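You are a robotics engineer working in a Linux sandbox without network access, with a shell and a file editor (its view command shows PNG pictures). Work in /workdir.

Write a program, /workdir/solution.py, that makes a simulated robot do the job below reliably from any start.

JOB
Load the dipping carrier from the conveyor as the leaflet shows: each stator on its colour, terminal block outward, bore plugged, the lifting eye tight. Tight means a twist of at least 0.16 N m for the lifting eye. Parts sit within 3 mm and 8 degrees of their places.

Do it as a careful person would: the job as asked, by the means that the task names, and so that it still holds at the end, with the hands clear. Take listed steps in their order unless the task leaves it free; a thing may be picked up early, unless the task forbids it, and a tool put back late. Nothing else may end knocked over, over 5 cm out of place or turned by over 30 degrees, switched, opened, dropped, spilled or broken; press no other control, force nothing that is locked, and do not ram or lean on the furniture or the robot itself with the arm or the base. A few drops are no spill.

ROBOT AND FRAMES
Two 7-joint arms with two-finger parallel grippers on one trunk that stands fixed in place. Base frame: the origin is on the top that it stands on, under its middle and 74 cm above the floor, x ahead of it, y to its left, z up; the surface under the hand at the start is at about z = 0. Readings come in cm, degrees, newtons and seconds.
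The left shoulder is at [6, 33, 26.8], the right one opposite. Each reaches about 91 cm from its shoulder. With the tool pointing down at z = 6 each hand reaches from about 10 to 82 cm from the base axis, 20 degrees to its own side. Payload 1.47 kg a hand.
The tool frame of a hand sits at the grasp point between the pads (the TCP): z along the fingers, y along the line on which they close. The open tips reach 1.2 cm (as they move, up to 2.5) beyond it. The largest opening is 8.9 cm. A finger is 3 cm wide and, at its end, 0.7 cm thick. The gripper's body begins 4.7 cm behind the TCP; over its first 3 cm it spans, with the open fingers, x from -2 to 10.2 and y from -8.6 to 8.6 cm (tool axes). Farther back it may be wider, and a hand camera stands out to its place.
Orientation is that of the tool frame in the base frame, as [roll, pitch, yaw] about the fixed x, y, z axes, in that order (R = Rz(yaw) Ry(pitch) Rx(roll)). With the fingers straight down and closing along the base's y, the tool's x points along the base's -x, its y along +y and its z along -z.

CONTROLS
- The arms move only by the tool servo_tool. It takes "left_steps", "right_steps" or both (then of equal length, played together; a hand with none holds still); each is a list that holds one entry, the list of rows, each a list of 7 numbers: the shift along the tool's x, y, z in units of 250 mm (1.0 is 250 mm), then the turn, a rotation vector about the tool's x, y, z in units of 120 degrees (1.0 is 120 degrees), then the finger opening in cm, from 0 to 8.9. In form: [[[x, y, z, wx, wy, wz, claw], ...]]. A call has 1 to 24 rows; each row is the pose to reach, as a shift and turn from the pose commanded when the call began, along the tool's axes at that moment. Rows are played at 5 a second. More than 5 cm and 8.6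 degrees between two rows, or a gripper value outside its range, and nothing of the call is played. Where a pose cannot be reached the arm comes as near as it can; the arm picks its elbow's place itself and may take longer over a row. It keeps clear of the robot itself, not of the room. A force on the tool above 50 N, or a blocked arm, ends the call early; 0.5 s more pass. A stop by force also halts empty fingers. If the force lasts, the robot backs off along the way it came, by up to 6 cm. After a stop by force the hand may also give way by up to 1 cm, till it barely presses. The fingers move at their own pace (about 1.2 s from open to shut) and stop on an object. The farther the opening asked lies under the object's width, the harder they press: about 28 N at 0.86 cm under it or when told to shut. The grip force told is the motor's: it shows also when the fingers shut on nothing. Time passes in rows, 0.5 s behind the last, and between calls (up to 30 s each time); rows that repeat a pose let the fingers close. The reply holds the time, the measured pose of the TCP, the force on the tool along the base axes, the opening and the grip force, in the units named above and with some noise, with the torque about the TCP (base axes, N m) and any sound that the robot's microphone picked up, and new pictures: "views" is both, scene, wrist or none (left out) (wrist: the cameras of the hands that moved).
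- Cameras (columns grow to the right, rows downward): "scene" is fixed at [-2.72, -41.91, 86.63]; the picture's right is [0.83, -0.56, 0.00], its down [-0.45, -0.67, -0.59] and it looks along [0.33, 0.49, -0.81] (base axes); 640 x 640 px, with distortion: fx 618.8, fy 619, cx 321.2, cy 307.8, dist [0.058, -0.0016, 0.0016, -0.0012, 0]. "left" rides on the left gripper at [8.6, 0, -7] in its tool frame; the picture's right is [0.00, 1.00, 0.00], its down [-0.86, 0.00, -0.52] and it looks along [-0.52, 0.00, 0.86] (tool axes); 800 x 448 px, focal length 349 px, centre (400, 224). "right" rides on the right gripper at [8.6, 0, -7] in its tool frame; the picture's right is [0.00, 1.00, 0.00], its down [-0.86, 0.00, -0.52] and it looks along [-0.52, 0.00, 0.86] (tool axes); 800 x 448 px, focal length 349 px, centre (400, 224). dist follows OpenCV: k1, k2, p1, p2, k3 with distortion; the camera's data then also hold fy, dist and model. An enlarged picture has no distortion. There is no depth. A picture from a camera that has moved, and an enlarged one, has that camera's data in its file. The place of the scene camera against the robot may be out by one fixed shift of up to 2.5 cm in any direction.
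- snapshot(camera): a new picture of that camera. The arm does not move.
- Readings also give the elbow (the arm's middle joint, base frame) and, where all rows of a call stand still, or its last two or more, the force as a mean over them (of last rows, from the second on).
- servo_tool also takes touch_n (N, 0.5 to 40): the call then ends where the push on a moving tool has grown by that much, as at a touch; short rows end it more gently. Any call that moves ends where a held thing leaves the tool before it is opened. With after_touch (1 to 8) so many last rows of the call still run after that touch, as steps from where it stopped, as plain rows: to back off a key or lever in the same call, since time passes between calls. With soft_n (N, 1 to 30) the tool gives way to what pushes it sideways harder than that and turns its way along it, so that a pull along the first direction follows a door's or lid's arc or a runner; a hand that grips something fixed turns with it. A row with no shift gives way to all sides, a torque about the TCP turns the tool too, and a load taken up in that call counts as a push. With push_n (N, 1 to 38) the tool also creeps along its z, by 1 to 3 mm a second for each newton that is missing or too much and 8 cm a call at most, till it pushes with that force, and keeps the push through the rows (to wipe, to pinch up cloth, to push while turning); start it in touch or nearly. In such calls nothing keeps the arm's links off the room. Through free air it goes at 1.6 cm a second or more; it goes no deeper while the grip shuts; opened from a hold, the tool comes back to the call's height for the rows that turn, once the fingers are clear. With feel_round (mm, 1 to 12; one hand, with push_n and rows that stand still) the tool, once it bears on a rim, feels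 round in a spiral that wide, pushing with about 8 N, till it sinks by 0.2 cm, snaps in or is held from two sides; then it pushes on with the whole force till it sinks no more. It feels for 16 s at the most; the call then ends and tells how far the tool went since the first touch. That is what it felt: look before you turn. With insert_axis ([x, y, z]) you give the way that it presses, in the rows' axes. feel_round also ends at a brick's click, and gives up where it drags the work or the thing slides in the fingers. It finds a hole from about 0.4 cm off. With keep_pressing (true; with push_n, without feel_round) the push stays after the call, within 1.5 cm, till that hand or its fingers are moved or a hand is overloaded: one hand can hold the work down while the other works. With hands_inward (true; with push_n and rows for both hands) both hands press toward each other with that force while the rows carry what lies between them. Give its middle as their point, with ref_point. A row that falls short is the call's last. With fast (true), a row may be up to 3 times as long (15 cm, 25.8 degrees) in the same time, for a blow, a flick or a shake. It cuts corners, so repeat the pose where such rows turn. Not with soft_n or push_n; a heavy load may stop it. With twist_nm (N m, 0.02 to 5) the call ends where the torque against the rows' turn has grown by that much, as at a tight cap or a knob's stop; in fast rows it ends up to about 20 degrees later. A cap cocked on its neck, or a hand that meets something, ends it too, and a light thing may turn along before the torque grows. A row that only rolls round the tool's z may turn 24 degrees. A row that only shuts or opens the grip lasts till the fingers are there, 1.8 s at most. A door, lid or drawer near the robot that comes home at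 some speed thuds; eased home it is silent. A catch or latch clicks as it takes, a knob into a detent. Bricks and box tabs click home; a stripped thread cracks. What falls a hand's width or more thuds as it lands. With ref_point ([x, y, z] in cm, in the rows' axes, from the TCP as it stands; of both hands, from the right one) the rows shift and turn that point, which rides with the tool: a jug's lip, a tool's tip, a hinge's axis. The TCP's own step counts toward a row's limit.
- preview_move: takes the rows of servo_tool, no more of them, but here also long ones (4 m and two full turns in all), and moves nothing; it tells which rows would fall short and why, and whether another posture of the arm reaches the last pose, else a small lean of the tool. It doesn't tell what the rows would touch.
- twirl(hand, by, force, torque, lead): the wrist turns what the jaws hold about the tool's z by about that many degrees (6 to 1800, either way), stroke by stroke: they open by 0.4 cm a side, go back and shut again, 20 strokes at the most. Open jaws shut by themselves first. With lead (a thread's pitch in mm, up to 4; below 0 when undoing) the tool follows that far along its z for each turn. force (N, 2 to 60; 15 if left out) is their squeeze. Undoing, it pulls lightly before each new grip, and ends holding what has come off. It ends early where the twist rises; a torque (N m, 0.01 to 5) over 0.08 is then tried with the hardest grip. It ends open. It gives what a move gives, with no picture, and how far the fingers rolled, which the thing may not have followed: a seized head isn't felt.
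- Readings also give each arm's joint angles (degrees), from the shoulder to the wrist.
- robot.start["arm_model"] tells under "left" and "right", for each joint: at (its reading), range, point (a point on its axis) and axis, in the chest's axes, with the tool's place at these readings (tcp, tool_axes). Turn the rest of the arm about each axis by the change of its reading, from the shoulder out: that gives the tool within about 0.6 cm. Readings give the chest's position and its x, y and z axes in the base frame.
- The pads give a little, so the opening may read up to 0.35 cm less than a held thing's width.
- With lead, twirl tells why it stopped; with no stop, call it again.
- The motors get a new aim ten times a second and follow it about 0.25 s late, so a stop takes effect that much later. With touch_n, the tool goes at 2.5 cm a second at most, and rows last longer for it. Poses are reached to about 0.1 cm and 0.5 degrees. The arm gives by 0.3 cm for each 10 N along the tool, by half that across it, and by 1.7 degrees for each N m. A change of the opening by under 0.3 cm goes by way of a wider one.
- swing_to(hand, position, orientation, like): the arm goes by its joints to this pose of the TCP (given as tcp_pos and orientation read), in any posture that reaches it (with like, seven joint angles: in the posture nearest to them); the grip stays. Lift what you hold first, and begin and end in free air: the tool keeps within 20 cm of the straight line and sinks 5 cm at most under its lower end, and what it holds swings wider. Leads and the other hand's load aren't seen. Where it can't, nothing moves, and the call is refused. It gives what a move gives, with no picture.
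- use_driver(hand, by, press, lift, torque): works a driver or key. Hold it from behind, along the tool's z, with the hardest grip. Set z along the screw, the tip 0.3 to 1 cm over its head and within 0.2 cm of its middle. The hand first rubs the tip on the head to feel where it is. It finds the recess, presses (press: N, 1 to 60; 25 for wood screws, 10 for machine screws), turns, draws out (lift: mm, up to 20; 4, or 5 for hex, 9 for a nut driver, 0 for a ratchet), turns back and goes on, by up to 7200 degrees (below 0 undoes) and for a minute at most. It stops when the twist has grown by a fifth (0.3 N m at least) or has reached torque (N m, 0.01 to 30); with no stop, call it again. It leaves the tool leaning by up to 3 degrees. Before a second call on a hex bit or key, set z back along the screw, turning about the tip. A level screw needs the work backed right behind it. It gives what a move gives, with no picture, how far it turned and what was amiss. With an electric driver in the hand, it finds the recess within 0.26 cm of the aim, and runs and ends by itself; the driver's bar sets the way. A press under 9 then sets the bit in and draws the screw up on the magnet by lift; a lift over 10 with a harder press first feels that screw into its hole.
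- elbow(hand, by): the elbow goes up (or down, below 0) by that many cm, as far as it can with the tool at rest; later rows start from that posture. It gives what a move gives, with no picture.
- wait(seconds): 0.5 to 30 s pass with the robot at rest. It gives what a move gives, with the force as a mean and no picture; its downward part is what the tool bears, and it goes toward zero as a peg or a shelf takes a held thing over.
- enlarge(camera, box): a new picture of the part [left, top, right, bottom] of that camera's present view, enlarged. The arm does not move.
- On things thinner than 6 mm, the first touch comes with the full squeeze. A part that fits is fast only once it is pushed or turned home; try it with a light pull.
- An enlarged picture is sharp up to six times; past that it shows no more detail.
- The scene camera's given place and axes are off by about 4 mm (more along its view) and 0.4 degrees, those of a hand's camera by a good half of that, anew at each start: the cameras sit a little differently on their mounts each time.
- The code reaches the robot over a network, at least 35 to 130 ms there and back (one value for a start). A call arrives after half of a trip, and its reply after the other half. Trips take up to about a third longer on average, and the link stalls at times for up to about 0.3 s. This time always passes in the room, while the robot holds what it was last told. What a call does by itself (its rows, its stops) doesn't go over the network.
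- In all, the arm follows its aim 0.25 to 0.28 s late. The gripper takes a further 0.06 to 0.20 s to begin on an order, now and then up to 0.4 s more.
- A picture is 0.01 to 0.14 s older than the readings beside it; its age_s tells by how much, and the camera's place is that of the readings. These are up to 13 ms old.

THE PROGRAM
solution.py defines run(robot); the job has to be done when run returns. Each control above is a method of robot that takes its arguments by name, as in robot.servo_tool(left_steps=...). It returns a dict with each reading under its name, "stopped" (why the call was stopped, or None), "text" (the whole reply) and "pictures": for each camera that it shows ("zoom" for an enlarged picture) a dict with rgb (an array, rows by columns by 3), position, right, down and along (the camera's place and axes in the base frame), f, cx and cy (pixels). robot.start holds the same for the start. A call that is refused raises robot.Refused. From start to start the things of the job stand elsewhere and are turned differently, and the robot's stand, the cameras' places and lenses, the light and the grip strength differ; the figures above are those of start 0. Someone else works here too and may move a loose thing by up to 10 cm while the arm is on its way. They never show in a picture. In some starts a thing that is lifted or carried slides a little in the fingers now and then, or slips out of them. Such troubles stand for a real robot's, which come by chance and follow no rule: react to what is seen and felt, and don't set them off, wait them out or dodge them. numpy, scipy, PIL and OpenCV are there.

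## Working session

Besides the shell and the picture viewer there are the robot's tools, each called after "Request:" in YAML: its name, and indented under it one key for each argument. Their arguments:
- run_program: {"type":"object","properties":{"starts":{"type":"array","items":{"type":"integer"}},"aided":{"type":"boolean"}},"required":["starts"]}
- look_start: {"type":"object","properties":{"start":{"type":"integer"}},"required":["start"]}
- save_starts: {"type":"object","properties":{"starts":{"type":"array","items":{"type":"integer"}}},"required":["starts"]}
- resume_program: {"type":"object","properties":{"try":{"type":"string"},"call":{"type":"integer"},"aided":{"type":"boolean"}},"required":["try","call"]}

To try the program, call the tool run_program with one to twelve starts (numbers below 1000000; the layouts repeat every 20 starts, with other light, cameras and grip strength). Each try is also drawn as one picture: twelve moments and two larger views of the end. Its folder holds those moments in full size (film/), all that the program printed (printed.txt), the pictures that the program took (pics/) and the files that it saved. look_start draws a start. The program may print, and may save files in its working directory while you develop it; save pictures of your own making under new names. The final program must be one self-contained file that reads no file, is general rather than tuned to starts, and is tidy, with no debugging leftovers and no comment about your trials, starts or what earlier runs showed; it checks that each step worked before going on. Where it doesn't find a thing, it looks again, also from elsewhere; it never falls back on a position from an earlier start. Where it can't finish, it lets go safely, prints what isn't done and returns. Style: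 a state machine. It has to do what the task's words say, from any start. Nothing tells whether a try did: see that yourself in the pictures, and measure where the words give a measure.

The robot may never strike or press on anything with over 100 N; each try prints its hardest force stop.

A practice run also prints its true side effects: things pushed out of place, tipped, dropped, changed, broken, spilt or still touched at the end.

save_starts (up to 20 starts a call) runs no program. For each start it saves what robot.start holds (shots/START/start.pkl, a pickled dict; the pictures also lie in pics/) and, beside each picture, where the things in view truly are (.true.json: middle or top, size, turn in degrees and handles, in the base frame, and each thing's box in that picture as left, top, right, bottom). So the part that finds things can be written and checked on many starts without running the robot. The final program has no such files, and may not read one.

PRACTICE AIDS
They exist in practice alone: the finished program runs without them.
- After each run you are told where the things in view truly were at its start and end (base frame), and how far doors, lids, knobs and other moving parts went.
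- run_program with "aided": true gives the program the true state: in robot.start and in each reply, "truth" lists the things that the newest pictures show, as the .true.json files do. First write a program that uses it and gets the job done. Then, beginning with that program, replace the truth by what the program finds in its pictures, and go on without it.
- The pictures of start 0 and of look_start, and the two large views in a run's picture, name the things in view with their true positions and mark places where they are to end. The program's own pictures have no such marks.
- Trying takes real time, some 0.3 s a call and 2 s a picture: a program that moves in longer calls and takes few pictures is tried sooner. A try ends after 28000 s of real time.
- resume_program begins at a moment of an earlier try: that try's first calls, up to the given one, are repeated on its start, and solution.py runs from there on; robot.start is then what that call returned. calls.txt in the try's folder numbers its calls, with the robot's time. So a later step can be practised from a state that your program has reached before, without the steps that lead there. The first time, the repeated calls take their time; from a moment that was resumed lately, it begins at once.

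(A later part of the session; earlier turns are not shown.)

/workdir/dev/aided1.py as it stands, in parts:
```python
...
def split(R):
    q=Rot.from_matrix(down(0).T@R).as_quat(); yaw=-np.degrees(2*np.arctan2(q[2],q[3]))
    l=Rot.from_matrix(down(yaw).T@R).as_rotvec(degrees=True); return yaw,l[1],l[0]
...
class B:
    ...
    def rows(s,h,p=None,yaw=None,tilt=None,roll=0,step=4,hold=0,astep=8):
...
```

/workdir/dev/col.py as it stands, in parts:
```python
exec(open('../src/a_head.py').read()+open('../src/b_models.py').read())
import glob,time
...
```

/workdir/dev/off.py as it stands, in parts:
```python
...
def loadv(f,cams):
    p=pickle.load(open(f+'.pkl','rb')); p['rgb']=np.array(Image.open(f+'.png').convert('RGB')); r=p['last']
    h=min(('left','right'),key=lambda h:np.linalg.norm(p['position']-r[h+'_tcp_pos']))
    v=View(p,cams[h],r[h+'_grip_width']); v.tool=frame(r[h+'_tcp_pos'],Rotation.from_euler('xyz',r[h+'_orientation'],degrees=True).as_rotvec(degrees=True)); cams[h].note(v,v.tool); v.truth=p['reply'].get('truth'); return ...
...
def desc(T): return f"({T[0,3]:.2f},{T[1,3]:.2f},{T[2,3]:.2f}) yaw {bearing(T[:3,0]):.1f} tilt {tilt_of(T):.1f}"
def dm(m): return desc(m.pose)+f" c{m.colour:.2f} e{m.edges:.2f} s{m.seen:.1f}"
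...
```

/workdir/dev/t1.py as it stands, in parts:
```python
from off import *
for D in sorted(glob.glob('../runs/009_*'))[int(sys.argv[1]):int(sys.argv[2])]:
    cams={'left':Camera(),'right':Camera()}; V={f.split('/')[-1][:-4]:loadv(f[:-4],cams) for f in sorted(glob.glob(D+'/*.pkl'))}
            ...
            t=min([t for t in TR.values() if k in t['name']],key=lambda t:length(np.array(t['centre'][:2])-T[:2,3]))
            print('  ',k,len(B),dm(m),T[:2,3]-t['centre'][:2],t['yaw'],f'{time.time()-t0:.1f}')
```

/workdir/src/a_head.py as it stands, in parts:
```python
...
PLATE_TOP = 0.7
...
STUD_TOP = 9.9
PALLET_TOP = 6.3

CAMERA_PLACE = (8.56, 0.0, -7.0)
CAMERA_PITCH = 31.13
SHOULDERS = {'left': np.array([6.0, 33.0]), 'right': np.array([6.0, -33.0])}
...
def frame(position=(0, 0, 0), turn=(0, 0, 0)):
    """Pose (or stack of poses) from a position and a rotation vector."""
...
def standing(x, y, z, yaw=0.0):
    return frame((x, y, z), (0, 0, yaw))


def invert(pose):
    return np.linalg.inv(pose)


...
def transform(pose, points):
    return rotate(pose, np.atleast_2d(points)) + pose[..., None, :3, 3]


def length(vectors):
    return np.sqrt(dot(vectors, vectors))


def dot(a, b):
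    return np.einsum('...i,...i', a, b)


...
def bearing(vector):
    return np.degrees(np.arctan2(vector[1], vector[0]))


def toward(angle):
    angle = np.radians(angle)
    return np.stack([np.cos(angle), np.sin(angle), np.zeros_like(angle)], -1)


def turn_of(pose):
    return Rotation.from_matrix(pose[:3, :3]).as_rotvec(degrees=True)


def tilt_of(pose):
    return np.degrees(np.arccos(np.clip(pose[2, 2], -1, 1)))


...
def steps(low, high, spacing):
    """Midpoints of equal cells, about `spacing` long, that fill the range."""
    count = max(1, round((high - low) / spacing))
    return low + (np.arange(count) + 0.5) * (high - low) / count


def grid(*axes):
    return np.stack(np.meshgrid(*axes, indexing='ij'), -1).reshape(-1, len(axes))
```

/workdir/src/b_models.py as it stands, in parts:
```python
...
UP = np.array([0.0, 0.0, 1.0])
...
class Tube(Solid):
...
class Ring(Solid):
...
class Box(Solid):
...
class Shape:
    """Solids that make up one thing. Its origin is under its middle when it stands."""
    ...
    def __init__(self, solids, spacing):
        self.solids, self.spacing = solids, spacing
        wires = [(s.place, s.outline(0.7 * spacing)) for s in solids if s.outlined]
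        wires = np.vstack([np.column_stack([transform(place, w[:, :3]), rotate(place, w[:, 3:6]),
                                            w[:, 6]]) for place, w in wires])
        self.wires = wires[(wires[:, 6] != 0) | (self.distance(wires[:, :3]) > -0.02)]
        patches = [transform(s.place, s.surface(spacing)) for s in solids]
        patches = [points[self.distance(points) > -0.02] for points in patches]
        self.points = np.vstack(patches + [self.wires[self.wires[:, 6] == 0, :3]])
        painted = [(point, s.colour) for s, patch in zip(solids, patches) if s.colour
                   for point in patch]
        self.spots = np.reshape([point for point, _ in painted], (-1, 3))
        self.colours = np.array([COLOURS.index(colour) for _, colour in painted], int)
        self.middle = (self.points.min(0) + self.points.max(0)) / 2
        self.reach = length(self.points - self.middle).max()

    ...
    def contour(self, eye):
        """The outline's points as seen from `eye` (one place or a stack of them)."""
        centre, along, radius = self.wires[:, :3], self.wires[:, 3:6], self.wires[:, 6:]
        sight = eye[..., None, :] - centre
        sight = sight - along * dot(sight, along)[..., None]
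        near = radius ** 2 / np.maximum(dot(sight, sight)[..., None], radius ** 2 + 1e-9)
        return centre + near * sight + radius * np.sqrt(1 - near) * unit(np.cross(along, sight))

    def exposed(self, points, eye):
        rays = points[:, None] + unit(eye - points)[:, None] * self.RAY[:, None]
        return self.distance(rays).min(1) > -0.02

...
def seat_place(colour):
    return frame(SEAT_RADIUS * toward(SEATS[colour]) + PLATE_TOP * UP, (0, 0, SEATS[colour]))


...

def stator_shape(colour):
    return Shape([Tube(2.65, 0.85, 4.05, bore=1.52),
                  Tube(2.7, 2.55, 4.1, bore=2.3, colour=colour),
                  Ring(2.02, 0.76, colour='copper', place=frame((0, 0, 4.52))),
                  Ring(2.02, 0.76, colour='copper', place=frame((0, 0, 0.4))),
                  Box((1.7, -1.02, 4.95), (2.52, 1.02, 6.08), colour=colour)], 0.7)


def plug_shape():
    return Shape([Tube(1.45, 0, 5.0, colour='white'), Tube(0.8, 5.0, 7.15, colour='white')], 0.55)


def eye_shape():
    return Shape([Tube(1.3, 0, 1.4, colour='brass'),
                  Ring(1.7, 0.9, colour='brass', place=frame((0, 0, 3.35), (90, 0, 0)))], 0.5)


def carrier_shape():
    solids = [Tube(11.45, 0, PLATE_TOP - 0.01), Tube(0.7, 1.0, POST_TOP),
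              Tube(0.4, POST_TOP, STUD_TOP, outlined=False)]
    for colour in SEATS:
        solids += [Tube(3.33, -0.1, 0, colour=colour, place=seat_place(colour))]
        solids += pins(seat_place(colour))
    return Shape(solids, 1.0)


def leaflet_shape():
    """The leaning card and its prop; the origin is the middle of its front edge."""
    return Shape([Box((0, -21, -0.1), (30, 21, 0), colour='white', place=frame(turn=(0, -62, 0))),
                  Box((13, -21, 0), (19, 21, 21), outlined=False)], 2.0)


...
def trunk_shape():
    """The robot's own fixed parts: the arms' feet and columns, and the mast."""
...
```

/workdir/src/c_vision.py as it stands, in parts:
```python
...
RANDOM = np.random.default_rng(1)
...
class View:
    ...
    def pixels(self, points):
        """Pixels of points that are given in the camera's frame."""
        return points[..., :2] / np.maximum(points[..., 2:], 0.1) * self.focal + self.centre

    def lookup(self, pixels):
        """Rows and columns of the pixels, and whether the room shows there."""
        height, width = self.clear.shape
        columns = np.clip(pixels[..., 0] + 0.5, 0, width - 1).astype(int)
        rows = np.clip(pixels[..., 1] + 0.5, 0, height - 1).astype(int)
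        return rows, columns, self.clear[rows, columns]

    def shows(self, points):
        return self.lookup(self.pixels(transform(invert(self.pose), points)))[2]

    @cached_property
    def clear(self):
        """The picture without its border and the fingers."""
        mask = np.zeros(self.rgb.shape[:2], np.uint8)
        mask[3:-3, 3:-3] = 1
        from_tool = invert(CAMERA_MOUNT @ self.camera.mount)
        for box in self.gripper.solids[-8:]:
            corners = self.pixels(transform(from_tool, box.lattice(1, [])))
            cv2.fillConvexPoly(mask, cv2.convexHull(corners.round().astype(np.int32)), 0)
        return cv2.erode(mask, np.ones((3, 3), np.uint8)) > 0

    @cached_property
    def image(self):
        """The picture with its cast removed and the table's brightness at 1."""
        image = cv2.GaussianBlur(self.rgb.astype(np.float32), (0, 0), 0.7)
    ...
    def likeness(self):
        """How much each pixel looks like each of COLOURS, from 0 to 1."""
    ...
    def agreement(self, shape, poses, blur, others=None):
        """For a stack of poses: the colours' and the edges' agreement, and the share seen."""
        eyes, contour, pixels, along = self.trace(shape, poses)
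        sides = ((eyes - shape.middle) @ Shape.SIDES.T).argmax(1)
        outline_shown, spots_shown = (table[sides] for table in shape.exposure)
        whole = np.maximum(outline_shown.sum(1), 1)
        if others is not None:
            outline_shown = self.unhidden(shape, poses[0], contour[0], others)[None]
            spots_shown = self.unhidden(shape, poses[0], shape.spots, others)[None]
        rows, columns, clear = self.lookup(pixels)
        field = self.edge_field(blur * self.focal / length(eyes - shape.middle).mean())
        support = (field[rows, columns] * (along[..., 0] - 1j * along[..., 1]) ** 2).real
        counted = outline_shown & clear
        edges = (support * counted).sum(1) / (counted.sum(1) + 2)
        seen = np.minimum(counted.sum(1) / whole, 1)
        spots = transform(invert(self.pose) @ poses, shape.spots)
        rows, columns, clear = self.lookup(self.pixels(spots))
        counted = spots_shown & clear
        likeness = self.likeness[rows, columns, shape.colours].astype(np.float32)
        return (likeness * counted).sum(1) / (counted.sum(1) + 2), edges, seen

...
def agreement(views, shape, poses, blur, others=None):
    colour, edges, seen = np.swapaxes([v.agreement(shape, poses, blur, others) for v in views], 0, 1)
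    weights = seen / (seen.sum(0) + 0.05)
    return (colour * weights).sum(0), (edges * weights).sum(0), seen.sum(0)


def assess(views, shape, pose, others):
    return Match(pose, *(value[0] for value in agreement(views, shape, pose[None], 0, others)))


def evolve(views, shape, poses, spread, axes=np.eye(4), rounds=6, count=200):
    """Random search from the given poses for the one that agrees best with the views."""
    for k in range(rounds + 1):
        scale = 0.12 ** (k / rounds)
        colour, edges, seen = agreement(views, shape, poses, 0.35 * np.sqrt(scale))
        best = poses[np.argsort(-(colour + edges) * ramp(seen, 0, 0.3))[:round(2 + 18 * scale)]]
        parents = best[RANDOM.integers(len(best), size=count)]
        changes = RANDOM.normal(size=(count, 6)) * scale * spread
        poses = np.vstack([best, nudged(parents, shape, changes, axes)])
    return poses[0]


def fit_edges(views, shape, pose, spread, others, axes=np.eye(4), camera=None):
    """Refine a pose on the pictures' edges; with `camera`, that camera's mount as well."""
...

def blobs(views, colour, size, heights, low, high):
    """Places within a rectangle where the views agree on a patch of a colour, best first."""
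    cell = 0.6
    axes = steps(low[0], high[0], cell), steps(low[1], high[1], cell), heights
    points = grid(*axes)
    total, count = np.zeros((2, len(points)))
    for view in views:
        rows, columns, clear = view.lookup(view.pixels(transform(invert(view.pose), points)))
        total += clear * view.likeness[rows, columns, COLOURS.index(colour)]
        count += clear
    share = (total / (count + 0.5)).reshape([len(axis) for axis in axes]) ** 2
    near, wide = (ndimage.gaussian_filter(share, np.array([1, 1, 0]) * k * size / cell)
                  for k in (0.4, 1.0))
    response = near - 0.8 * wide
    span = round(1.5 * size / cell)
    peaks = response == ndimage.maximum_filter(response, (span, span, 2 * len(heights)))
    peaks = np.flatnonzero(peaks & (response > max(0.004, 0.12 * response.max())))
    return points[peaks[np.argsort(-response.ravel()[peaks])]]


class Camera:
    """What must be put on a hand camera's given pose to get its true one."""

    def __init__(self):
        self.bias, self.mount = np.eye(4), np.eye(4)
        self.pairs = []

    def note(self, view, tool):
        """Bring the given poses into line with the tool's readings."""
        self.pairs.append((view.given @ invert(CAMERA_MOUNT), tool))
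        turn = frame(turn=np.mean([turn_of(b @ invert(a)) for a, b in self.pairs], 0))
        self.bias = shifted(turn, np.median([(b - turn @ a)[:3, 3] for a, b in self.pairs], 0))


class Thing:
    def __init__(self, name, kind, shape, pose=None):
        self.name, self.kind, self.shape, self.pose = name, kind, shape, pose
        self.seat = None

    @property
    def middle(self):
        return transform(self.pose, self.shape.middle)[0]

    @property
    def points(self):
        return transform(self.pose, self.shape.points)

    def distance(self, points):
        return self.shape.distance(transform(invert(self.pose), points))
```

View /workdir/pics/m1.png

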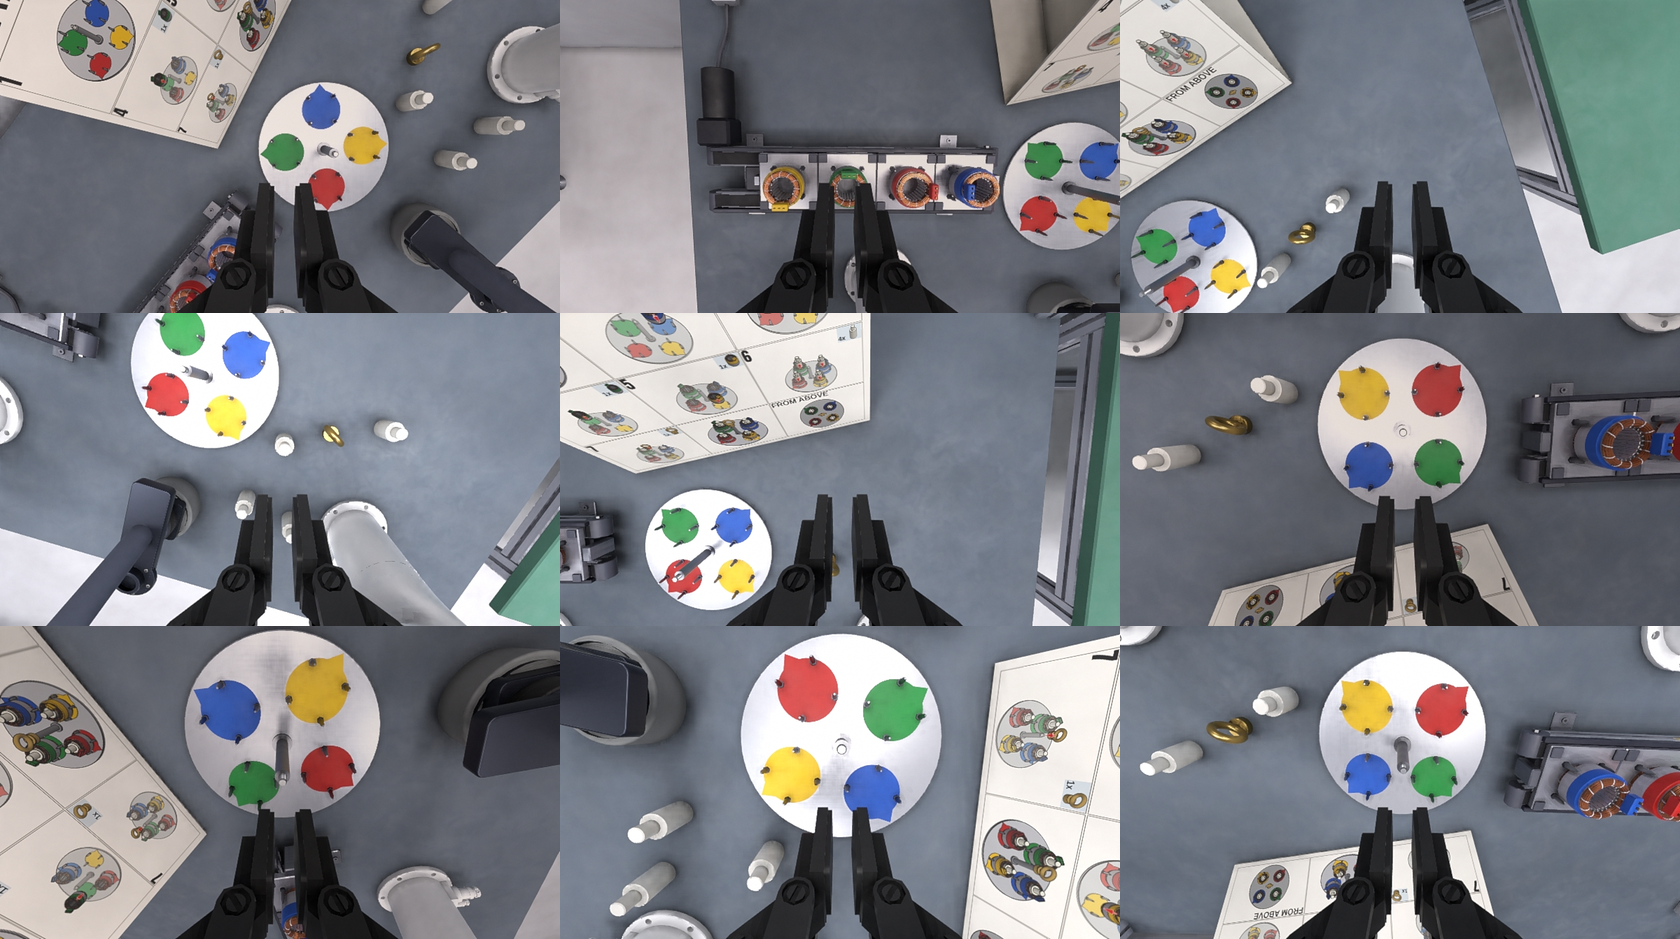

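```bash
cd /workdir && python3 - <<'EOF'
import re
p='src/b_models.py'; s=open(p).read()
s=s.replace('''    @cached_property
    def exposure(self):
        """Which outline points and which coloured spots show from each of SIDES."""
        eyes = self.middle + (15 + 2 * self.reach) * self.SIDES
        return (np.array([self.exposed(self.contour(eye), eye) for eye in eyes]),
                np.array([self.exposed(self.spots, eye) for eye in eyes]))
''','''    def exposure(self, eyes):
        """Which outline points and which coloured spots show, roughly, to each of the eyes."""
        sides = ((eyes - self.middle) @ self.SIDES.T).argmax(1)
        for side in set(sides) - set(self.shown):
            eye = self.middle + (15 + 2 * self.reach) * self.SIDES[side]
            self.shown[side] = self.exposed(np.vstack([self.contour(eye), self.spots]), eye)
        return np.hsplit(np.array([self.shown[side] for side in sides]), [len(self.wires)])

    def gap(self, pose, cloud):
        """Least distance, up to 3 cm, from the table and a cloud of (x, y, z, margin) rows."""
        points = transform(invert(pose), cloud[:, :3])
        near = (abs(points - self.middle) < self.size / 2 + 3).all(1)
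        table = transform(pose, self.points)[:, 2].min()
        return (self.distance(points[near]) - cloud[near, 3]).min(initial=min(table, 3.0))
''')
s=s.replace('''        self.solids, self.spacing = solids, spacing
''','''        self.solids, self.shown = solids, {}
''')
s=s.replace('''        self.middle = (self.points.min(0) + self.points.max(0)) / 2
''','''        self.size = np.ptp(self.points, axis=0)
        self.middle = self.points.min(0) + self.size / 2
''')
a=s.index('def stator_shape'); b=s.index('    for colour in SEATS:\n        solids += [Tube(3.33')
s=s[:a]+'''def stator_shape(colour):
    """A stator with its terminal block toward x."""
    return Shape([Tube(2.68, 1.0, 4.05, bore=1.52),
                  Tube(2.71, 2.6, 4.1, bore=2.3, colour=colour),
                  Ring(2.03, 0.75, colour='copper', place=frame((0, 0, 4.58))),
                  Ring(2.03, 0.75, colour='copper', place=frame((0, 0, 0.46))),
                  Box((1.68, -1.0, 5.0), (2.55, 1.0, 6.07), colour=colour)], 0.7)


def plug_shape():
    return Shape([Tube(1.45, 0, 4.95, colour='white'), Tube(0.8, 4.95, 7.15, colour='white')], 0.55)


def eye_shape():
    """The lifting eye with its ring in the plane of x and z."""
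    return Shape([Tube(1.3, 0, 1.35, colour='brass'),
                  Ring(1.7, 0.92, colour='brass', place=frame((0, 0, 3.36), (90, 0, 0)))], 0.5)


def carrier_shape():
    solids = [Tube(11.45, 0, PLATE_TOP - 0.01), Tube(0.69, 1.0, POST_TOP),
              Tube(0.4, POST_TOP, STUD_TOP, outlined=False)]
'''+s[b:]
open(p,'w').write(s)
p='src/c_vision.py'; s=open(p).read()
s=s.replace('''        sides = ((eyes - shape.middle) @ Shape.SIDES.T).argmax(1)
        outline_shown, spots_shown = (table[sides] for table in shape.exposure)
''','''        outline_shown, spots_shown = shape.exposure(eyes)
''')
s=s.replace("agreement(views, shape, poses, 0.35 * np.sqrt(scale))","agreement(views, shape, poses, 0.5 * spread[0] * np.sqrt(scale))")
s=s[:s.index('\n\nclass Thing:')]
open(p,'w').write(s)
EOF
cat > src/d_scene.py <<'EOF'
# ---------------------------------------------------------------- the things and where they are

LEVELS = (0.0, PLATE_TOP, PALLET_TOP)
TABLE = np.array([[-12.0, -70.0], [78.0, 80.0]])

# How a kind of thing is looked for: the size of its patch of colour, where that lies on it,
# the heights that it can have, and the first uncertainty of a place and a yaw.
Looks = namedtuple('Looks', 'size anchor heights shift yaw')
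LOOKS = {'carrier': Looks(6, seat_place('blue')[:3, 3], (0.7, 4), 0.8, 6),
         'leaflet': Looks(22, (7, 0, 13), (13,), 3.0, 10),
         'stator': Looks(5, (0, 0, 3.4), (3.2, 5, 7, 8.5, 10, 11.5), 0.6, 20),
         'plug': Looks(3, (0, 0, 3.2), (1.6, 3.4, 5.5, 7.5, 9.5), 0.6, 0),
         'eye': Looks(3, (0, 0, 2.7), (1, 2.8, 5, 7, 9, 11.5), 0.6, 20)}


class Thing:
    """A thing in the room; its pose is None while it isn't known where it is."""

    def __init__(self, name, kind, shape, colour=None, pose=None, margin=0.0):
        self.name, self.kind, self.shape, self.colour = name, kind, shape, colour
        self.pose, self.margin = pose, margin
        self.last_seen = None
        self.seat = None

    @property
    def middle(self):
        return transform(self.pose, self.shape.middle)[0]

    @property
    def stands(self):
        return tilt_of(self.pose) < 0.01 and np.isclose(self.pose[2, 3], LEVELS).any()

    def distance(self, points):
        return self.shape.distance(transform(invert(self.pose), points))

    def lose(self):
        if self.pose is not None:
            self.last_seen = self.middle
        self.pose = self.seat = None


def worth(match):
    return (match.colour + match.edges) * min(1.0, match.seen / 0.3)


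def convincing(match):
    return match.edges > 0.42 and match.colour > 0.35 and match.seen > 0.3


def on_level(pose):
    """The standing pose that a nearly standing one comes to, or None."""
    for level in LEVELS:
        if tilt_of(pose) < 5 and abs(pose[2, 3] - level) < 0.3:
            return standing(*pose[:2, 3], level, bearing(pose[:3, 0]))
    return None


class Scene:
    def __init__(self):
        self.carrier = Thing('carrier', 'carrier', carrier_shape(), 'blue')
        self.leaflet = Thing('leaflet', 'leaflet', leaflet_shape(), 'white', margin=1.0)
        self.stators = {colour: Thing(f'{colour} stator', 'stator', stator_shape(colour), colour)
                        for colour in SEATS}
        plug = plug_shape()
        self.plugs = [Thing('plug', 'plug', plug, 'white') for _ in SEATS]
        self.eye = Thing('lifting eye', 'eye', eye_shape(), 'brass')
        self.parts = [*self.stators.values(), *self.plugs, self.eye]
        self.loose = [self.carrier, self.leaflet, *self.parts]
        self.conveyor = Thing('conveyor', 'fixture', None)
        self.fixed = [self.conveyor,
                      Thing('trunk', 'fixture', trunk_shape(), pose=np.eye(4), margin=1.5)]

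    def around(self, thing):
        return [other for other in self.loose + self.fixed
                if other is not thing and other.pose is not None]

    def missing(self):
        return [thing for thing in self.loose if thing.pose is None]

    def cloud(self, without=None):
        """Surface points of the known things, each with the margin to keep from it."""
        return np.vstack([np.insert(transform(thing.pose, thing.shape.points), 3, thing.margin, 1)
                          for thing in self.around(without)])

    def fit(self, thing, views, poses, freely=False, rounds=6, count=150):
        """The best match near any of the poses, standing or, if `freely`, in any attitude."""
        looks, others = LOOKS[thing.kind], self.around(thing)
        spread = np.array([looks.shift] * 3 + [20] * 3 if freely
                          else [looks.shift] * 2 + [0] * 3 + [looks.yaw])
        pose = evolve(views, thing.shape, np.array(poses), spread, rounds=rounds, count=count)
        pose = fit_edges(views, thing.shape, pose, spread, others)
        if thing.kind == 'stator':
            spun = pose @ frame(turn=np.arange(0, 360, 5)[:, None] * UP)
            colour, edges, _ = agreement(views, thing.shape, spun, 0.1)
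            pose = fit_edges(views, thing.shape, spun[np.argmax(colour + edges)], spread, others)
        return assess(views, thing.shape, pose, others)

    def accept(self, thing, match):
        """Take a convincing match as the thing's place; the carrier's load goes with it."""
        if not convincing(match):
            return False
        if thing is self.carrier and thing.pose is not None:
            for part in self.parts:
                if part.seat:
                    part.pose = match.pose @ invert(thing.pose) @ part.pose
        thing.pose = match.pose
        return True

    def track(self, thing, views):
        """Confirm a thing near where it was, and correct its place."""
        if not thing.stands:
            spread = np.array([0.1] * 3 + [2] * 3)
            others = self.around(thing)
            pose = fit_edges(views, thing.shape, thing.pose, spread, others)
            return self.accept(thing, assess(views, thing.shape, pose, others))
        return self.accept(thing, self.fit(thing, views, [thing.pose]))

    def examine(self, thing, views):
        """Settle a part's attitude on views from several sides."""
        match = max(self.fit(thing, views, [thing.pose], freely=True),
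                    self.tumbled(thing, views, thing.middle), key=worth)
        pose = on_level(match.pose)
        return self.accept(thing, match if pose is None else self.fit(thing, views, [pose]))

    def upright(self, thing, views, spot):
        anchor = np.array(LOOKS[thing.kind].anchor)
        levels = [0.0]
        if thing in self.parts:
            on_plate = self.carrier.pose is not None and self.carrier.distance(
                (*spot[:2], PLATE_TOP / 2))[0] < 0
            levels = [PALLET_TOP if spot[2] > PALLET_TOP else PLATE_TOP * on_plate]
        return self.fit(thing, views, [standing(*spot[:2], level + anchor[2], yaw) @ frame(-anchor)
                                       for level in levels for yaw in range(0, 360, 10)])

    def tumbled(self, thing, views, spot):
        turns = Rotation.random(1500, random_state=RANDOM).as_rotvec(degrees=True)
        places = spot + RANDOM.normal(size=turns.shape) * 0.5
        poses = frame(places, turns) @ frame(-np.array(LOOKS[thing.kind].anchor))
        return self.fit(thing, views, poses, freely=True, rounds=10, count=400)

    def find(self, thing, views, thoroughly=False):
        """Look for a thing all over the views: standing or, if `thoroughly`, in any attitude."""
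        looks, others = LOOKS[thing.kind], self.around(thing)
        spots = [spot for spot in blobs(views, thing.colour, looks.size, looks.heights, *TABLE)
                 if not any(other.covers(spot, thing.colour) for other in others)]
        if thing.last_seen is not None:
            spots = sorted(spots[:12], key=lambda spot: length(spot - thing.last_seen))
        for spot in spots[:12]:
            near = sorted((view for view in views if view.shows(spot)[0]),
                          key=lambda view: length(view.pose[:3, 3] - spot))[:5]
            if not near:
                continue
            matches = [self.upright(thing, near, spot)]
            if thoroughly and thing in self.parts:
                matches.append(self.tumbled(thing, near, spot))
            if self.accept(thing, max(matches, key=worth)):
                return True
        return False
EOF
cat > dev/t3.py <<'EOF'
from off import *
Thing.covers=lambda s,spot,c: s.distance(spot)[0]<1.0
oa=Scene.accept
def acc(s,t,m):
    ok=oa(s,t,m); print('   ',t.name,dm(m),ok,f'{time.time()-t0:.1f}',terr(t,m.pose,TR) if ok else ''); return ok
Scene.accept=acc
for D in sorted(glob.glob('../runs/009_*'))[int(sys.argv[1]):int(sys.argv[2])]:
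    cams={'left':Camera(),'right':Camera()}; V={f.split('/')[-1][:-4]:loadv(f[:-4],cams) for f in sorted(glob.glob(D+'/*.pkl'))}
    TR=list({(t['name'],tuple(t['centre'])):t for v in V.values() for t in v.truth}.values())
    t0=time.time(); sc=Scene(); print(D)
    sc.find(sc.carrier,[V['l0']])
    for h in cams:
        vs=[v for v in V.values() if v.camera is cams[h]]
        for k in range(2): sc.carrier.pose=fit_edges(vs,sc.carrier.shape,sc.carrier.pose,np.array([.8,.8,0,0,0,6]),[],camera=cams[h])
        print(h,desc(sc.carrier.pose),cams[h].mount[:3,3],turn_of(cams[h].mount))
    for t in sc.missing(): sc.find(t,list(V.values()))
    print('MISSING',[t.name for t in sc.missing()])
EOF
sed -i 's/\[abc\]_/[a-z]_/' dev/off.py
cat >> dev/off.py <<'EOF'
def terr(t,T,TR):
    k={'stator':t.colour}.get(t.kind,t.kind); c=transform(T,t.shape.middle)[0]
    L=[x for x in TR if k in x['name']]
    if not L: return 'no truth'
    x=min(L,key=lambda x:length(np.array(x['centre'])-c))
    return f"err {c-x['centre']} yaw {x['yaw']} tilt {x['tilt']}"
EOF
cd dev; (python3 t3.py 0 3 > /tmp/a.txt 2>&1 & python3 t3.py 3 6 > /tmp/b.txt 2>&1; wait); cat /tmp/a.txt; grep -E "leaflet|MISS|runs" /tmp/b.txt
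```

```text
../runs/009_start11
    carrier (23.08,5.00,-0.00) yaw -0.2 tilt 0.0 c0.91 e0.81 s0.8 True 0.4 err [ 0.08  0.   -0.05] yaw -90.0 tilt 0
left (23.00,4.99,0.00) yaw 0.1 tilt 0.0 [0.25 0.02 0.26] [-0.04 -0.19 -0.13]
right (23.01,5.00,0.00) yaw -0.0 tilt 0.0 [0.07 0.04 0.22] [ 0.1  -0.04  0.02]
    leaflet (45.10,19.08,0.00) yaw -3.1 tilt 0.0 c0.84 e0.75 s0.6 True 2.9 err [ 0.19  0.17 -0.08] yaw -94.0 tilt 0
    blue stator (27.15,0.80,0.70) yaw 60.2 tilt 0.0 c0.33 e0.15 s4.9 False 4.8 
    blue stator (25.01,26.52,6.30) yaw 89.9 tilt 0.0 c0.66 e0.67 s3.7 True 5.5 err [ 0.01  0.02 -0.02] yaw 90.0 tilt 0
    red stator (18.76,9.14,0.70) yaw -113.6 tilt 0.0 c0.34 e0.15 s4.9 False 6.8 
    red stator (25.01,35.38,6.30) yaw -89.5 tilt 0.0 c0.62 e0.62 s0.6 True 7.0 err [ 0.01  0.08 -0.02] yaw -90.0 tilt 0
    green stator (27.48,9.02,0.70) yaw -144.9 tilt 0.0 c0.31 e0.13 s4.8 False 8.5 
    green stator (23.86,45.32,0.00) yaw -13.3 tilt 0.0 c0.43 e0.40 s0.8 False 8.6 
    yellow stator (18.86,0.84,0.70) yaw 46.3 tilt 0.0 c0.33 e0.13 s4.8 False 10.0 
    yellow stator (18.35,-14.04,0.00) yaw 131.0 tilt 0.0 c0.16 e0.19 s4.2 False 10.6 
    yellow stator (23.56,55.59,0.00) yaw -162.1 tilt 0.0 c0.48 e0.47 s1.0 True 10.7 err [-1.43  2.49 -6.32] yaw 180.0 tilt 0
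    plug (23.61,-20.69,0.00) yaw 130.0 tilt 0.0 c0.90 e0.77 s4.7 True 11.4 err [ 0.02 -0.1  -0.02] yaw -90.0 tilt 0
    plug (22.57,-13.52,0.00) yaw 20.0 tilt 0.0 c0.91 e0.83 s5.0 True 12.1 err [-0.03 -0.02 -0.02] yaw 18.0 tilt 0
    plug (31.33,-33.56,0.00) yaw 130.0 tilt 0.0 c0.87 e0.73 s3.6 True 12.8 err [-0.06 -0.06 -0.02] yaw 116.0 tilt 0
    plug (10.05,31.86,0.00) yaw -140.0 tilt 0.0 c0.90 e0.17 s1.5 False 13.5 
    plug (48.30,-0.80,0.00) yaw 140.0 tilt 0.0 c0.96 e0.10 s3.2 False 13.9 
    plug (-11.75,8.54,6.30) yaw 10.0 tilt 0.0 c0.95 e0.00 s1.6 False 14.1 
    plug (7.89,-24.52,0.00) yaw 0.0 tilt 0.0 c0.87 e0.66 s2.5 True 14.4 err [-0.02 -0.02 -0.02] yaw -62.0 tilt 0
    lifting eye (16.92,-14.75,-0.00) yaw 118.8 tilt 0.0 c0.74 e0.76 s4.4 True 15.0 err [ 0.02 -0.06 -0.07] yaw -61.0 tilt 0
MISSING ['green stator']
../runs/009_start19
    carrier (33.20,0.22,0.00) yaw 0.1 tilt 0.0 c0.90 e0.77 s1.0 True 0.2 err [ 0.19  0.22 -0.05] yaw -90.0 tilt 0
left (33.01,-0.01,0.00) yaw 0.1 tilt 0.0 [ 0.25  0.01 -0.22] [0.02 0.04 0.12]
right (33.01,0.02,0.00) yaw 0.1 tilt 0.0 [-0.11  0.01  0.14] [-0.1  -0.1  -0.13]
    leaflet (55.08,13.77,-0.00) yaw -175.3 tilt 0.0 c0.74 e0.46 s1.2 True 2.8 err [-18.88   2.08  -0.08] yaw -85.0 tilt 0
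    red stator (29.02,4.27,0.70) yaw -142.7 tilt 0.0 c0.32 e0.19 s3.8 False 4.5 
    red stator (58.01,12.47,0.00) yaw -81.4 tilt 0.0 c0.04 e0.29 s1.9 False 5.3 
    yellow stator (28.82,-4.12,0.70) yaw -38.5 tilt 0.0 c0.33 e0.15 s4.0 False 6.8 
    yellow stator (47.05,-14.99,-0.00) yaw -152.1 tilt 0.0 c0.18 e0.11 s1.0 False 7.5 
    yellow stator (61.71,24.90,6.30) yaw 125.0 tilt 0.0 c0.06 e0.22 s0.7 False 8.0 
    yellow stator (34.86,49.19,0.00) yaw 172.4 tilt 0.0 c0.47 e0.55 s1.0 True 8.2 err [-0.13  1.09 -6.32] yaw 180.0 tilt 0
    plug (19.61,15.86,0.00) yaw 140.0 tilt 0.0 c0.92 e0.80 s4.2 True 8.8 err [-0.09 -0.04 -0.02] yaw 93.0 tilt 0
    plug (30.75,-20.10,0.00) yaw -100.0 tilt 0.0 c0.90 e0.74 s4.0 True 9.3 err [ 0.05  0.01 -0.02] yaw -108.0 tilt 0
    plug (11.31,-6.34,0.00) yaw -80.0 tilt 0.0 c0.94 e0.84 s5.0 True 9.9 err [ 0.01 -0.03 -0.02] yaw -70.0 tilt 0
    plug (12.21,-20.71,0.00) yaw -120.0 tilt 0.0 c0.91 e0.79 s4.0 True 10.7 err [ 0.01 -0.01 -0.02] yaw 68.0 tilt 0
    lifting eye (30.01,-3.72,0.70) yaw 121.2 tilt 0.0 c0.76 e0.17 s4.0 False 11.3 
    lifting eye (45.63,-16.47,0.00) yaw -61.1 tilt 0.0 c0.60 e0.60 s1.0 True 11.6 err [ 0.03  0.04 -0.07] yaw -62.0 tilt 0
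MISSING ['blue stator', 'red stator', 'green stator']
../runs/009_start2
    carrier (28.11,15.00,0.00) yaw 0.0 tilt 0.0 c0.89 e0.83 s0.6 True 0.3 err [ 0.1   0.   -0.05] yaw -90.0 tilt 0
left (28.01,14.98,0.00) yaw 0.0 tilt 0.0 [0.19 0.2  0.1 ] [ 0.21 -0.18 -0.11]
right (27.99,15.01,0.00) yaw 0.0 tilt 0.0 [-0.06 -0.11 -0.42] [ 0.01  0.35 -0.31]
    leaflet (44.86,7.68,0.00) yaw 3.5 tilt 0.0 c0.83 e0.86 s0.9 True 2.9 err [ 0.14  0.16 -0.08] yaw -86.0 tilt 0
    blue stator (32.38,10.95,0.70) yaw 153.7 tilt 0.0 c0.33 e0.16 s4.8 False 4.6 
    blue stator (30.33,41.22,-0.00) yaw -41.4 tilt 0.0 c0.34 e0.21 s3.9 False 5.4 
    red stator (23.92,19.32,0.70) yaw 14.2 tilt 0.0 c0.35 e0.15 s4.8 False 6.5 
    red stator (30.00,45.34,6.30) yaw -89.8 tilt 0.0 c0.63 e0.58 s2.9 True 7.0 err [-0.    0.05 -0.02] yaw -90.0 tilt 0
    green stator (32.32,19.18,0.70) yaw -126.9 tilt 0.0 c0.31 e0.15 s4.8 False 8.2 
    yellow stator (23.87,10.90,0.70) yaw -26.5 tilt 0.0 c0.34 e0.14 s4.8 False 10.5 
    yellow stator (69.65,8.88,0.00) yaw 173.5 tilt 0.0 c0.00 e0.00 s0.0 False 10.6 
    yellow stator (29.23,66.94,0.00) yaw -145.8 tilt 0.0 c0.52 e0.44 s1.0 True 10.7 err [-0.77  3.84 -6.32] yaw 180.0 tilt 0
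    plug (22.72,-2.29,0.00) yaw -40.0 tilt 0.0 c0.91 e0.79 s4.8 True 11.7 err [ 0.01  0.01 -0.02] yaw -117.0 tilt 0
    plug (36.41,-1.62,0.00) yaw -10.0 tilt 0.0 c0.90 e0.77 s5.0 True 12.3 err [ 0.01 -0.02 -0.02] yaw -115.0 tilt 0
    plug (28.02,20.51,0.70) yaw -30.0 tilt 0.0 c0.90 e0.22 s5.0 False 13.0 
    plug (32.91,-11.80,0.00) yaw -40.0 tilt 0.0 c0.89 e0.76 s4.4 True 13.3 err [ 0.01  0.   -0.02] yaw -5.0 tilt 0
    plug (27.96,20.42,0.70) yaw -170.0 tilt 0.0 c0.88 e0.20 s5.0 False 14.1 
    plug (7.07,-14.31,0.00) yaw 10.0 tilt 0.0 c0.85 e0.75 s2.5 True 14.5 err [-0.04 -0.01 -0.02] yaw -34.0 tilt 0
    lifting eye (24.96,11.23,0.70) yaw 126.6 tilt 0.0 c0.80 e0.15 s4.8 False 15.2 
    lifting eye (18.92,-24.27,0.00) yaw 4.0 tilt 0.0 c0.65 e0.68 s4.8 True 15.7 err [ 0.   -0.07 -0.07] yaw -176.0 tilt 0
MISSING ['blue stator', 'green stator']
../runs/009_start24
    leaflet (43.55,19.05,0.00) yaw -7.9 tilt 0.0 c0.84 e0.80 s0.7 True 3.1 err [ 0.16 -0.05 -0.08] yaw -98.0 tilt 0
MISSING []
../runs/009_start29
    leaflet (49.83,0.82,0.00) yaw 4.1 tilt 0.0 c0.78 e0.47 s1.0 True 3.0 err [-0.09  5.1  -0.08] yaw -87.0 tilt 0
MISSING ['green stator', 'yellow stator']
../runs/009_start7
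    leaflet (42.02,-8.27,-0.00) yaw 11.8 tilt 0.0 c0.85 e0.76 s1.0 True 2.7 err [ 0.02  0.06 -0.08] yaw -77.0 tilt 0
MISSING []
```

```bash
cd /workdir && python3 - <<'EOF'
p='src/c_vision.py'; s=open(p).read()
a=s.index('def blobs'); b=s.index('class Camera')
s=s[:a]+'''def blobs(views, colour, size, heights):
    """Places over the table where the views agree on a patch of a colour, best first."""
    cell = 0.6
    axes = [steps(low, high, cell) for low, high in TABLE] + [heights]
    points = grid(*axes)
    total, count = np.zeros((2, len(points)))
    for view in views:
        local = transform(invert(view.pose), points)
        rows, columns, clear = view.lookup(view.pixels(local))
        weight = clear * 40 ** 2 / dot(local, local)
        total += weight * view.likeness[rows, columns, COLOURS.index(colour)]
        count += weight
    share = (total / (count + 0.5)).reshape([len(axis) for axis in axes]) ** 2
    near, wide = (ndimage.gaussian_filter(share, np.array([1, 1, 0]) * k * size / cell)
                  for k in (0.4, 1.0))
    response = near - 0.8 * wide
    span = round(1.5 * size / cell)
    peaks = response == ndimage.maximum_filter(response, (span, span, 2 * len(heights)))
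    peaks = np.flatnonzero(peaks & (response > 0.002))
    return points[peaks[np.argsort(-response.ravel()[peaks])]]


'''+s[b:]
open(p,'w').write(s)
p='src/a_head.py'; s=open(p).read()
s=s.replace("PALLET_TOP = 6.3\n","PALLET_TOP = 6.3\nLEVELS = (0.0, PLATE_TOP, PALLET_TOP)\nTABLE = ((-12, 78), (-70, 80))\n")
open(p,'w').write(s)
p='src/d_scene.py'; s=open(p).read()
s=s.replace('''LEVELS = (0.0, PLATE_TOP, PALLET_TOP)
TABLE = np.array([[-12.0, -70.0], [78.0, 80.0]])

''','')
s=s.replace('''

class Thing:''','''# Changes of pose that show so little that each is tried after a fit.
NEAR_MISSES = {'stator': frame(turn=np.arange(0, 360, 5)[:, None] * UP),
               'leaflet': frame(np.arange(-15, 15, 0.25)[:, None] * toward(90))}


class Thing:''')
s=s.replace('''        if thing.kind == 'stator':
            spun = pose @ frame(turn=np.arange(0, 360, 5)[:, None] * UP)
            colour, edges, _ = agreement(views, thing.shape, spun, 0.1)
            pose = fit_edges(views, thing.shape, spun[np.argmax(colour + edges)], spread, others)
''','''        if thing.kind in NEAR_MISSES:
            poses = pose @ NEAR_MISSES[thing.kind]
            colour, edges, _ = agreement(views, thing.shape, poses, 0.1 * looks.shift)
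            pose = fit_edges(views, thing.shape, poses[np.argmax(colour + edges)], spread, others)
''')
a=s.index('    def upright(')
s=s[:a]+'''    def upright(self, thing, views, spot):
        """The best match of a thing that stands on the first view's line of sight to a spot."""
        looks, eye = LOOKS[thing.kind], views[0].pose[:3, 3]
        levels = (self.floor(spot), PALLET_TOP) if thing in self.parts else (0.0,)
        heights = RANDOM.choice(levels, (800, 1)) + looks.anchor[2]
        places = eye + (spot - eye) * (heights - eye[2]) / (spot[2] - eye[2])
        places += RANDOM.normal(size=places.shape) * (looks.shift, looks.shift, 0)
        poses = frame(places, RANDOM.uniform(0, 360, heights.shape) * UP)
        return self.fit(thing, views, poses @ frame(np.negative(looks.anchor)), rounds=8)

    def tumbled(self, thing, views, spot):
        """The best match of a part in any attitude at a spot."""
        turns = Rotation.from_quat(RANDOM.normal(size=(1500, 4))).as_rotvec(degrees=True)
        poses = frame(spot + RANDOM.normal(size=turns.shape) * 0.5, turns)
        return self.fit(thing, views, poses @ frame(np.negative(LOOKS[thing.kind].anchor)),
                        freely=True, rounds=10, count=400)

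    def floor(self, place):
        on_plate = self.carrier.pose is not None and self.carrier.distance((*place[:2], 0.3)) < 0
        return PLATE_TOP if on_plate else 0.0

    def find(self, thing, views, thoroughly=False):
        """Look for a thing all over the views: standing or, if `thoroughly`, in any attitude."""
        looks, others, matches = LOOKS[thing.kind], self.around(thing), []
        spots = [spot for spot in blobs(views, thing.colour, looks.size, looks.heights)[:60]
                 if all(other.distance(spot) > 0.3 for other in others)]
        for spot in spots[:12]:
            near = sorted((view for view in views if view.shows(spot)),
                          key=lambda view: length(view.pose[:3, 3] - spot))[:4]
            if near:
                matches.append(self.upright(thing, near, spot))
            if len(near) > 1 and thoroughly and thing in self.parts:
                matches.append(self.tumbled(thing, near, spot))
            matches = [match for match in matches if convincing(match)]
            if any(match.edges > 0.58 and match.seen > 1.2 for match in matches):
                break
        return bool(matches) and self.accept(thing, max(matches, key=worth))
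'''
open(p,'w').write(s)
EOF
cd dev; (python3 t3.py 0 3 > /tmp/a.txt 2>&1 & python3 t3.py 3 6 > /tmp/b.txt 2>&1; wait); cat /tmp/a.txt /tmp/b.txt | grep -vE "^left|^right|carrier|plug \(" | cut -c1-130
```

```text
../runs/009_start11
    leaflet (45.11,19.08,0.00) yaw -3.1 tilt 0.0 c0.84 e0.75 s0.6 True 4.5 err [ 0.19  0.17 -0.08] yaw -94.0 tilt 0
    blue stator (25.00,26.52,6.30) yaw 89.9 tilt 0.0 c0.65 e0.67 s2.7 True 6.6 err [ 0.    0.02 -0.02] yaw 90.0 tilt 0
    red stator (25.03,35.36,6.30) yaw -91.1 tilt 0.0 c0.60 e0.59 s0.6 True 9.4 err [ 0.03  0.06 -0.02] yaw -90.0 tilt 0
    green stator (24.91,44.20,6.30) yaw 0.4 tilt 0.0 c0.54 e0.48 s0.7 True 15.1 err [-0.1   0.   -0.02] yaw 0.0 tilt 0
    yellow stator (24.92,53.09,6.30) yaw -179.1 tilt 0.0 c0.69 e0.59 s1.0 True 21.4 err [-0.07 -0.01 -0.02] yaw 180.0 tilt 0
    lifting eye (16.91,-14.74,0.00) yaw 118.9 tilt 0.0 c0.73 e0.77 s3.4 True 34.5 err [ 0.02 -0.05 -0.07] yaw -61.0 tilt 0
MISSING []
../runs/009_start19
    leaflet (55.20,10.53,-0.00) yaw 4.7 tilt 0.0 c0.83 e0.86 s1.0 True 4.1 err [ 0.17  0.42 -0.08] yaw -85.0 tilt 0
    blue stator (34.97,21.53,6.30) yaw 89.7 tilt 0.0 c0.64 e0.65 s3.2 True 6.2 err [-0.03  0.03 -0.02] yaw 90.0 tilt 0
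    red stator (34.95,30.33,6.30) yaw -89.9 tilt 0.0 c0.59 e0.63 s2.6 True 8.1 err [-0.05  0.04 -0.02] yaw -90.0 tilt 0
    yellow stator (34.90,48.04,6.30) yaw -179.8 tilt 0.0 c0.66 e0.70 s1.0 True 16.9 err [-0.09 -0.06 -0.02] yaw 180.0 tilt 0
    lifting eye (45.63,-16.45,0.00) yaw 118.3 tilt 0.0 c0.66 e0.72 s4.0 True 27.5 err [ 0.03  0.04 -0.07] yaw -62.0 tilt 0
MISSING ['green stator']
../runs/009_start2
    leaflet (44.86,7.68,0.00) yaw 3.5 tilt 0.0 c0.83 e0.86 s0.9 True 4.9 err [ 0.14  0.17 -0.08] yaw -86.0 tilt 0
    blue stator (30.01,36.53,6.30) yaw 90.2 tilt 0.0 c0.52 e0.68 s2.8 True 7.3 err [ 0.01  0.03 -0.02] yaw 90.0 tilt 0
    red stator (30.00,45.34,6.30) yaw -90.2 tilt 0.0 c0.65 e0.64 s2.7 True 9.4 err [-0.    0.04 -0.02] yaw -90.0 tilt 0
    green stator (29.98,54.19,6.30) yaw 0.8 tilt 0.0 c0.58 e0.64 s1.0 True 15.2 err [-0.02 -0.01 -0.02] yaw 0.0 tilt 0
    yellow stator (29.97,63.08,6.30) yaw -179.4 tilt 0.0 c0.70 e0.69 s1.0 True 18.3 err [-0.02 -0.02 -0.02] yaw 180.0 tilt 0
    lifting eye (18.91,-24.27,0.00) yaw 3.7 tilt 0.0 c0.66 e0.68 s3.8 True 27.6 err [ 0.   -0.07 -0.07] yaw -176.0 tilt 0
MISSING []
../runs/009_start24
    leaflet (43.45,19.13,0.00) yaw -8.1 tilt 0.0 c0.83 e0.72 s1.1 True 5.3 err [ 0.06 -0.01 -0.08] yaw -98.0 tilt 0
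    blue stator (24.97,26.53,6.30) yaw 89.8 tilt 0.0 c0.65 e0.72 s2.8 True 7.4 err [-0.03  0.03 -0.02] yaw 90.0 tilt 0
    red stator (24.92,35.39,6.30) yaw -88.4 tilt 0.0 c0.70 e0.56 s0.8 True 10.2 err [-0.08 -0.01 -0.02] yaw -90.0 tilt 0
    green stator (24.93,44.21,6.30) yaw -1.0 tilt 0.0 c0.51 e0.57 s0.7 True 15.2 err [-0.07  0.01 -0.02] yaw 0.0 tilt 0
    yellow stator (24.94,53.07,6.30) yaw -179.3 tilt 0.0 c0.64 e0.62 s1.0 True 20.1 err [-0.06 -0.03 -0.02] yaw -180.0 tilt 0
    lifting eye (0.93,-16.35,0.00) yaw 22.0 tilt 0.0 c0.74 e0.74 s4.0 True 30.1 err [-0.08 -0.06 -0.07] yaw 22.0 tilt 0
MISSING []
../runs/009_start29
    leaflet (50.16,-4.16,0.00) yaw 4.1 tilt 0.0 c0.85 e0.75 s1.2 True 3.3 err [ 0.24  0.13 -0.08] yaw -87.0 tilt 0
    blue stator (29.95,16.53,6.30) yaw 89.6 tilt 0.0 c0.65 e0.64 s3.3 True 5.7 err [-0.05  0.03 -0.02] yaw 90.0 tilt 0
    red stator (29.92,25.37,6.30) yaw -89.4 tilt 0.0 c0.59 e0.58 s2.1 True 9.0 err [-0.08 -0.02 -0.02] yaw -90.0 tilt 0
    yellow stator (29.87,43.04,6.30) yaw -179.5 tilt 0.0 c0.55 e0.65 s0.9 True 16.6 err [-0.13 -0.05 -0.02] yaw -180.0 tilt 0
    lifting eye (3.13,-10.74,-0.00) yaw -44.7 tilt 0.0 c0.72 e0.70 s4.0 True 27.6 err [ 0.02 -0.04 -0.07] yaw 135.0 tilt 0
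MISSING ['green stator']
../runs/009_start7
    leaflet (41.94,-8.47,0.00) yaw 12.6 tilt 0.0 c0.83 e0.80 s1.0 True 6.2 err [-0.09 -0.   -0.08] yaw -77.0 tilt 0
    blue stator (25.01,21.55,6.30) yaw 90.4 tilt 0.0 c0.64 e0.67 s2.9 True 8.8 err [ 0.01  0.05 -0.02] yaw 90.0 tilt 0
    red stator (24.98,30.33,6.30) yaw -91.7 tilt 0.0 c0.63 e0.61 s1.6 True 10.7 err [-0.02 -0.07 -0.02] yaw -90.0 tilt 0
    green stator (24.97,39.22,6.30) yaw -0.4 tilt 0.0 c0.41 e0.55 s0.7 True 16.8 err [-0.04  0.02 -0.02] yaw 0.0 tilt 0
    yellow stator (24.97,48.07,6.30) yaw -104.1 tilt 0.0 c0.60 e0.62 s1.0 True 20.9 err [-0.02 -0.02 -0.02] yaw -180.0 tilt 0
    lifting eye (21.41,-21.80,0.00) yaw 63.1 tilt 0.0 c0.70 e0.76 s4.0 True 32.3 err [ 0.   -0.01 -0.07] yaw -117.0 tilt 0
MISSING []
```

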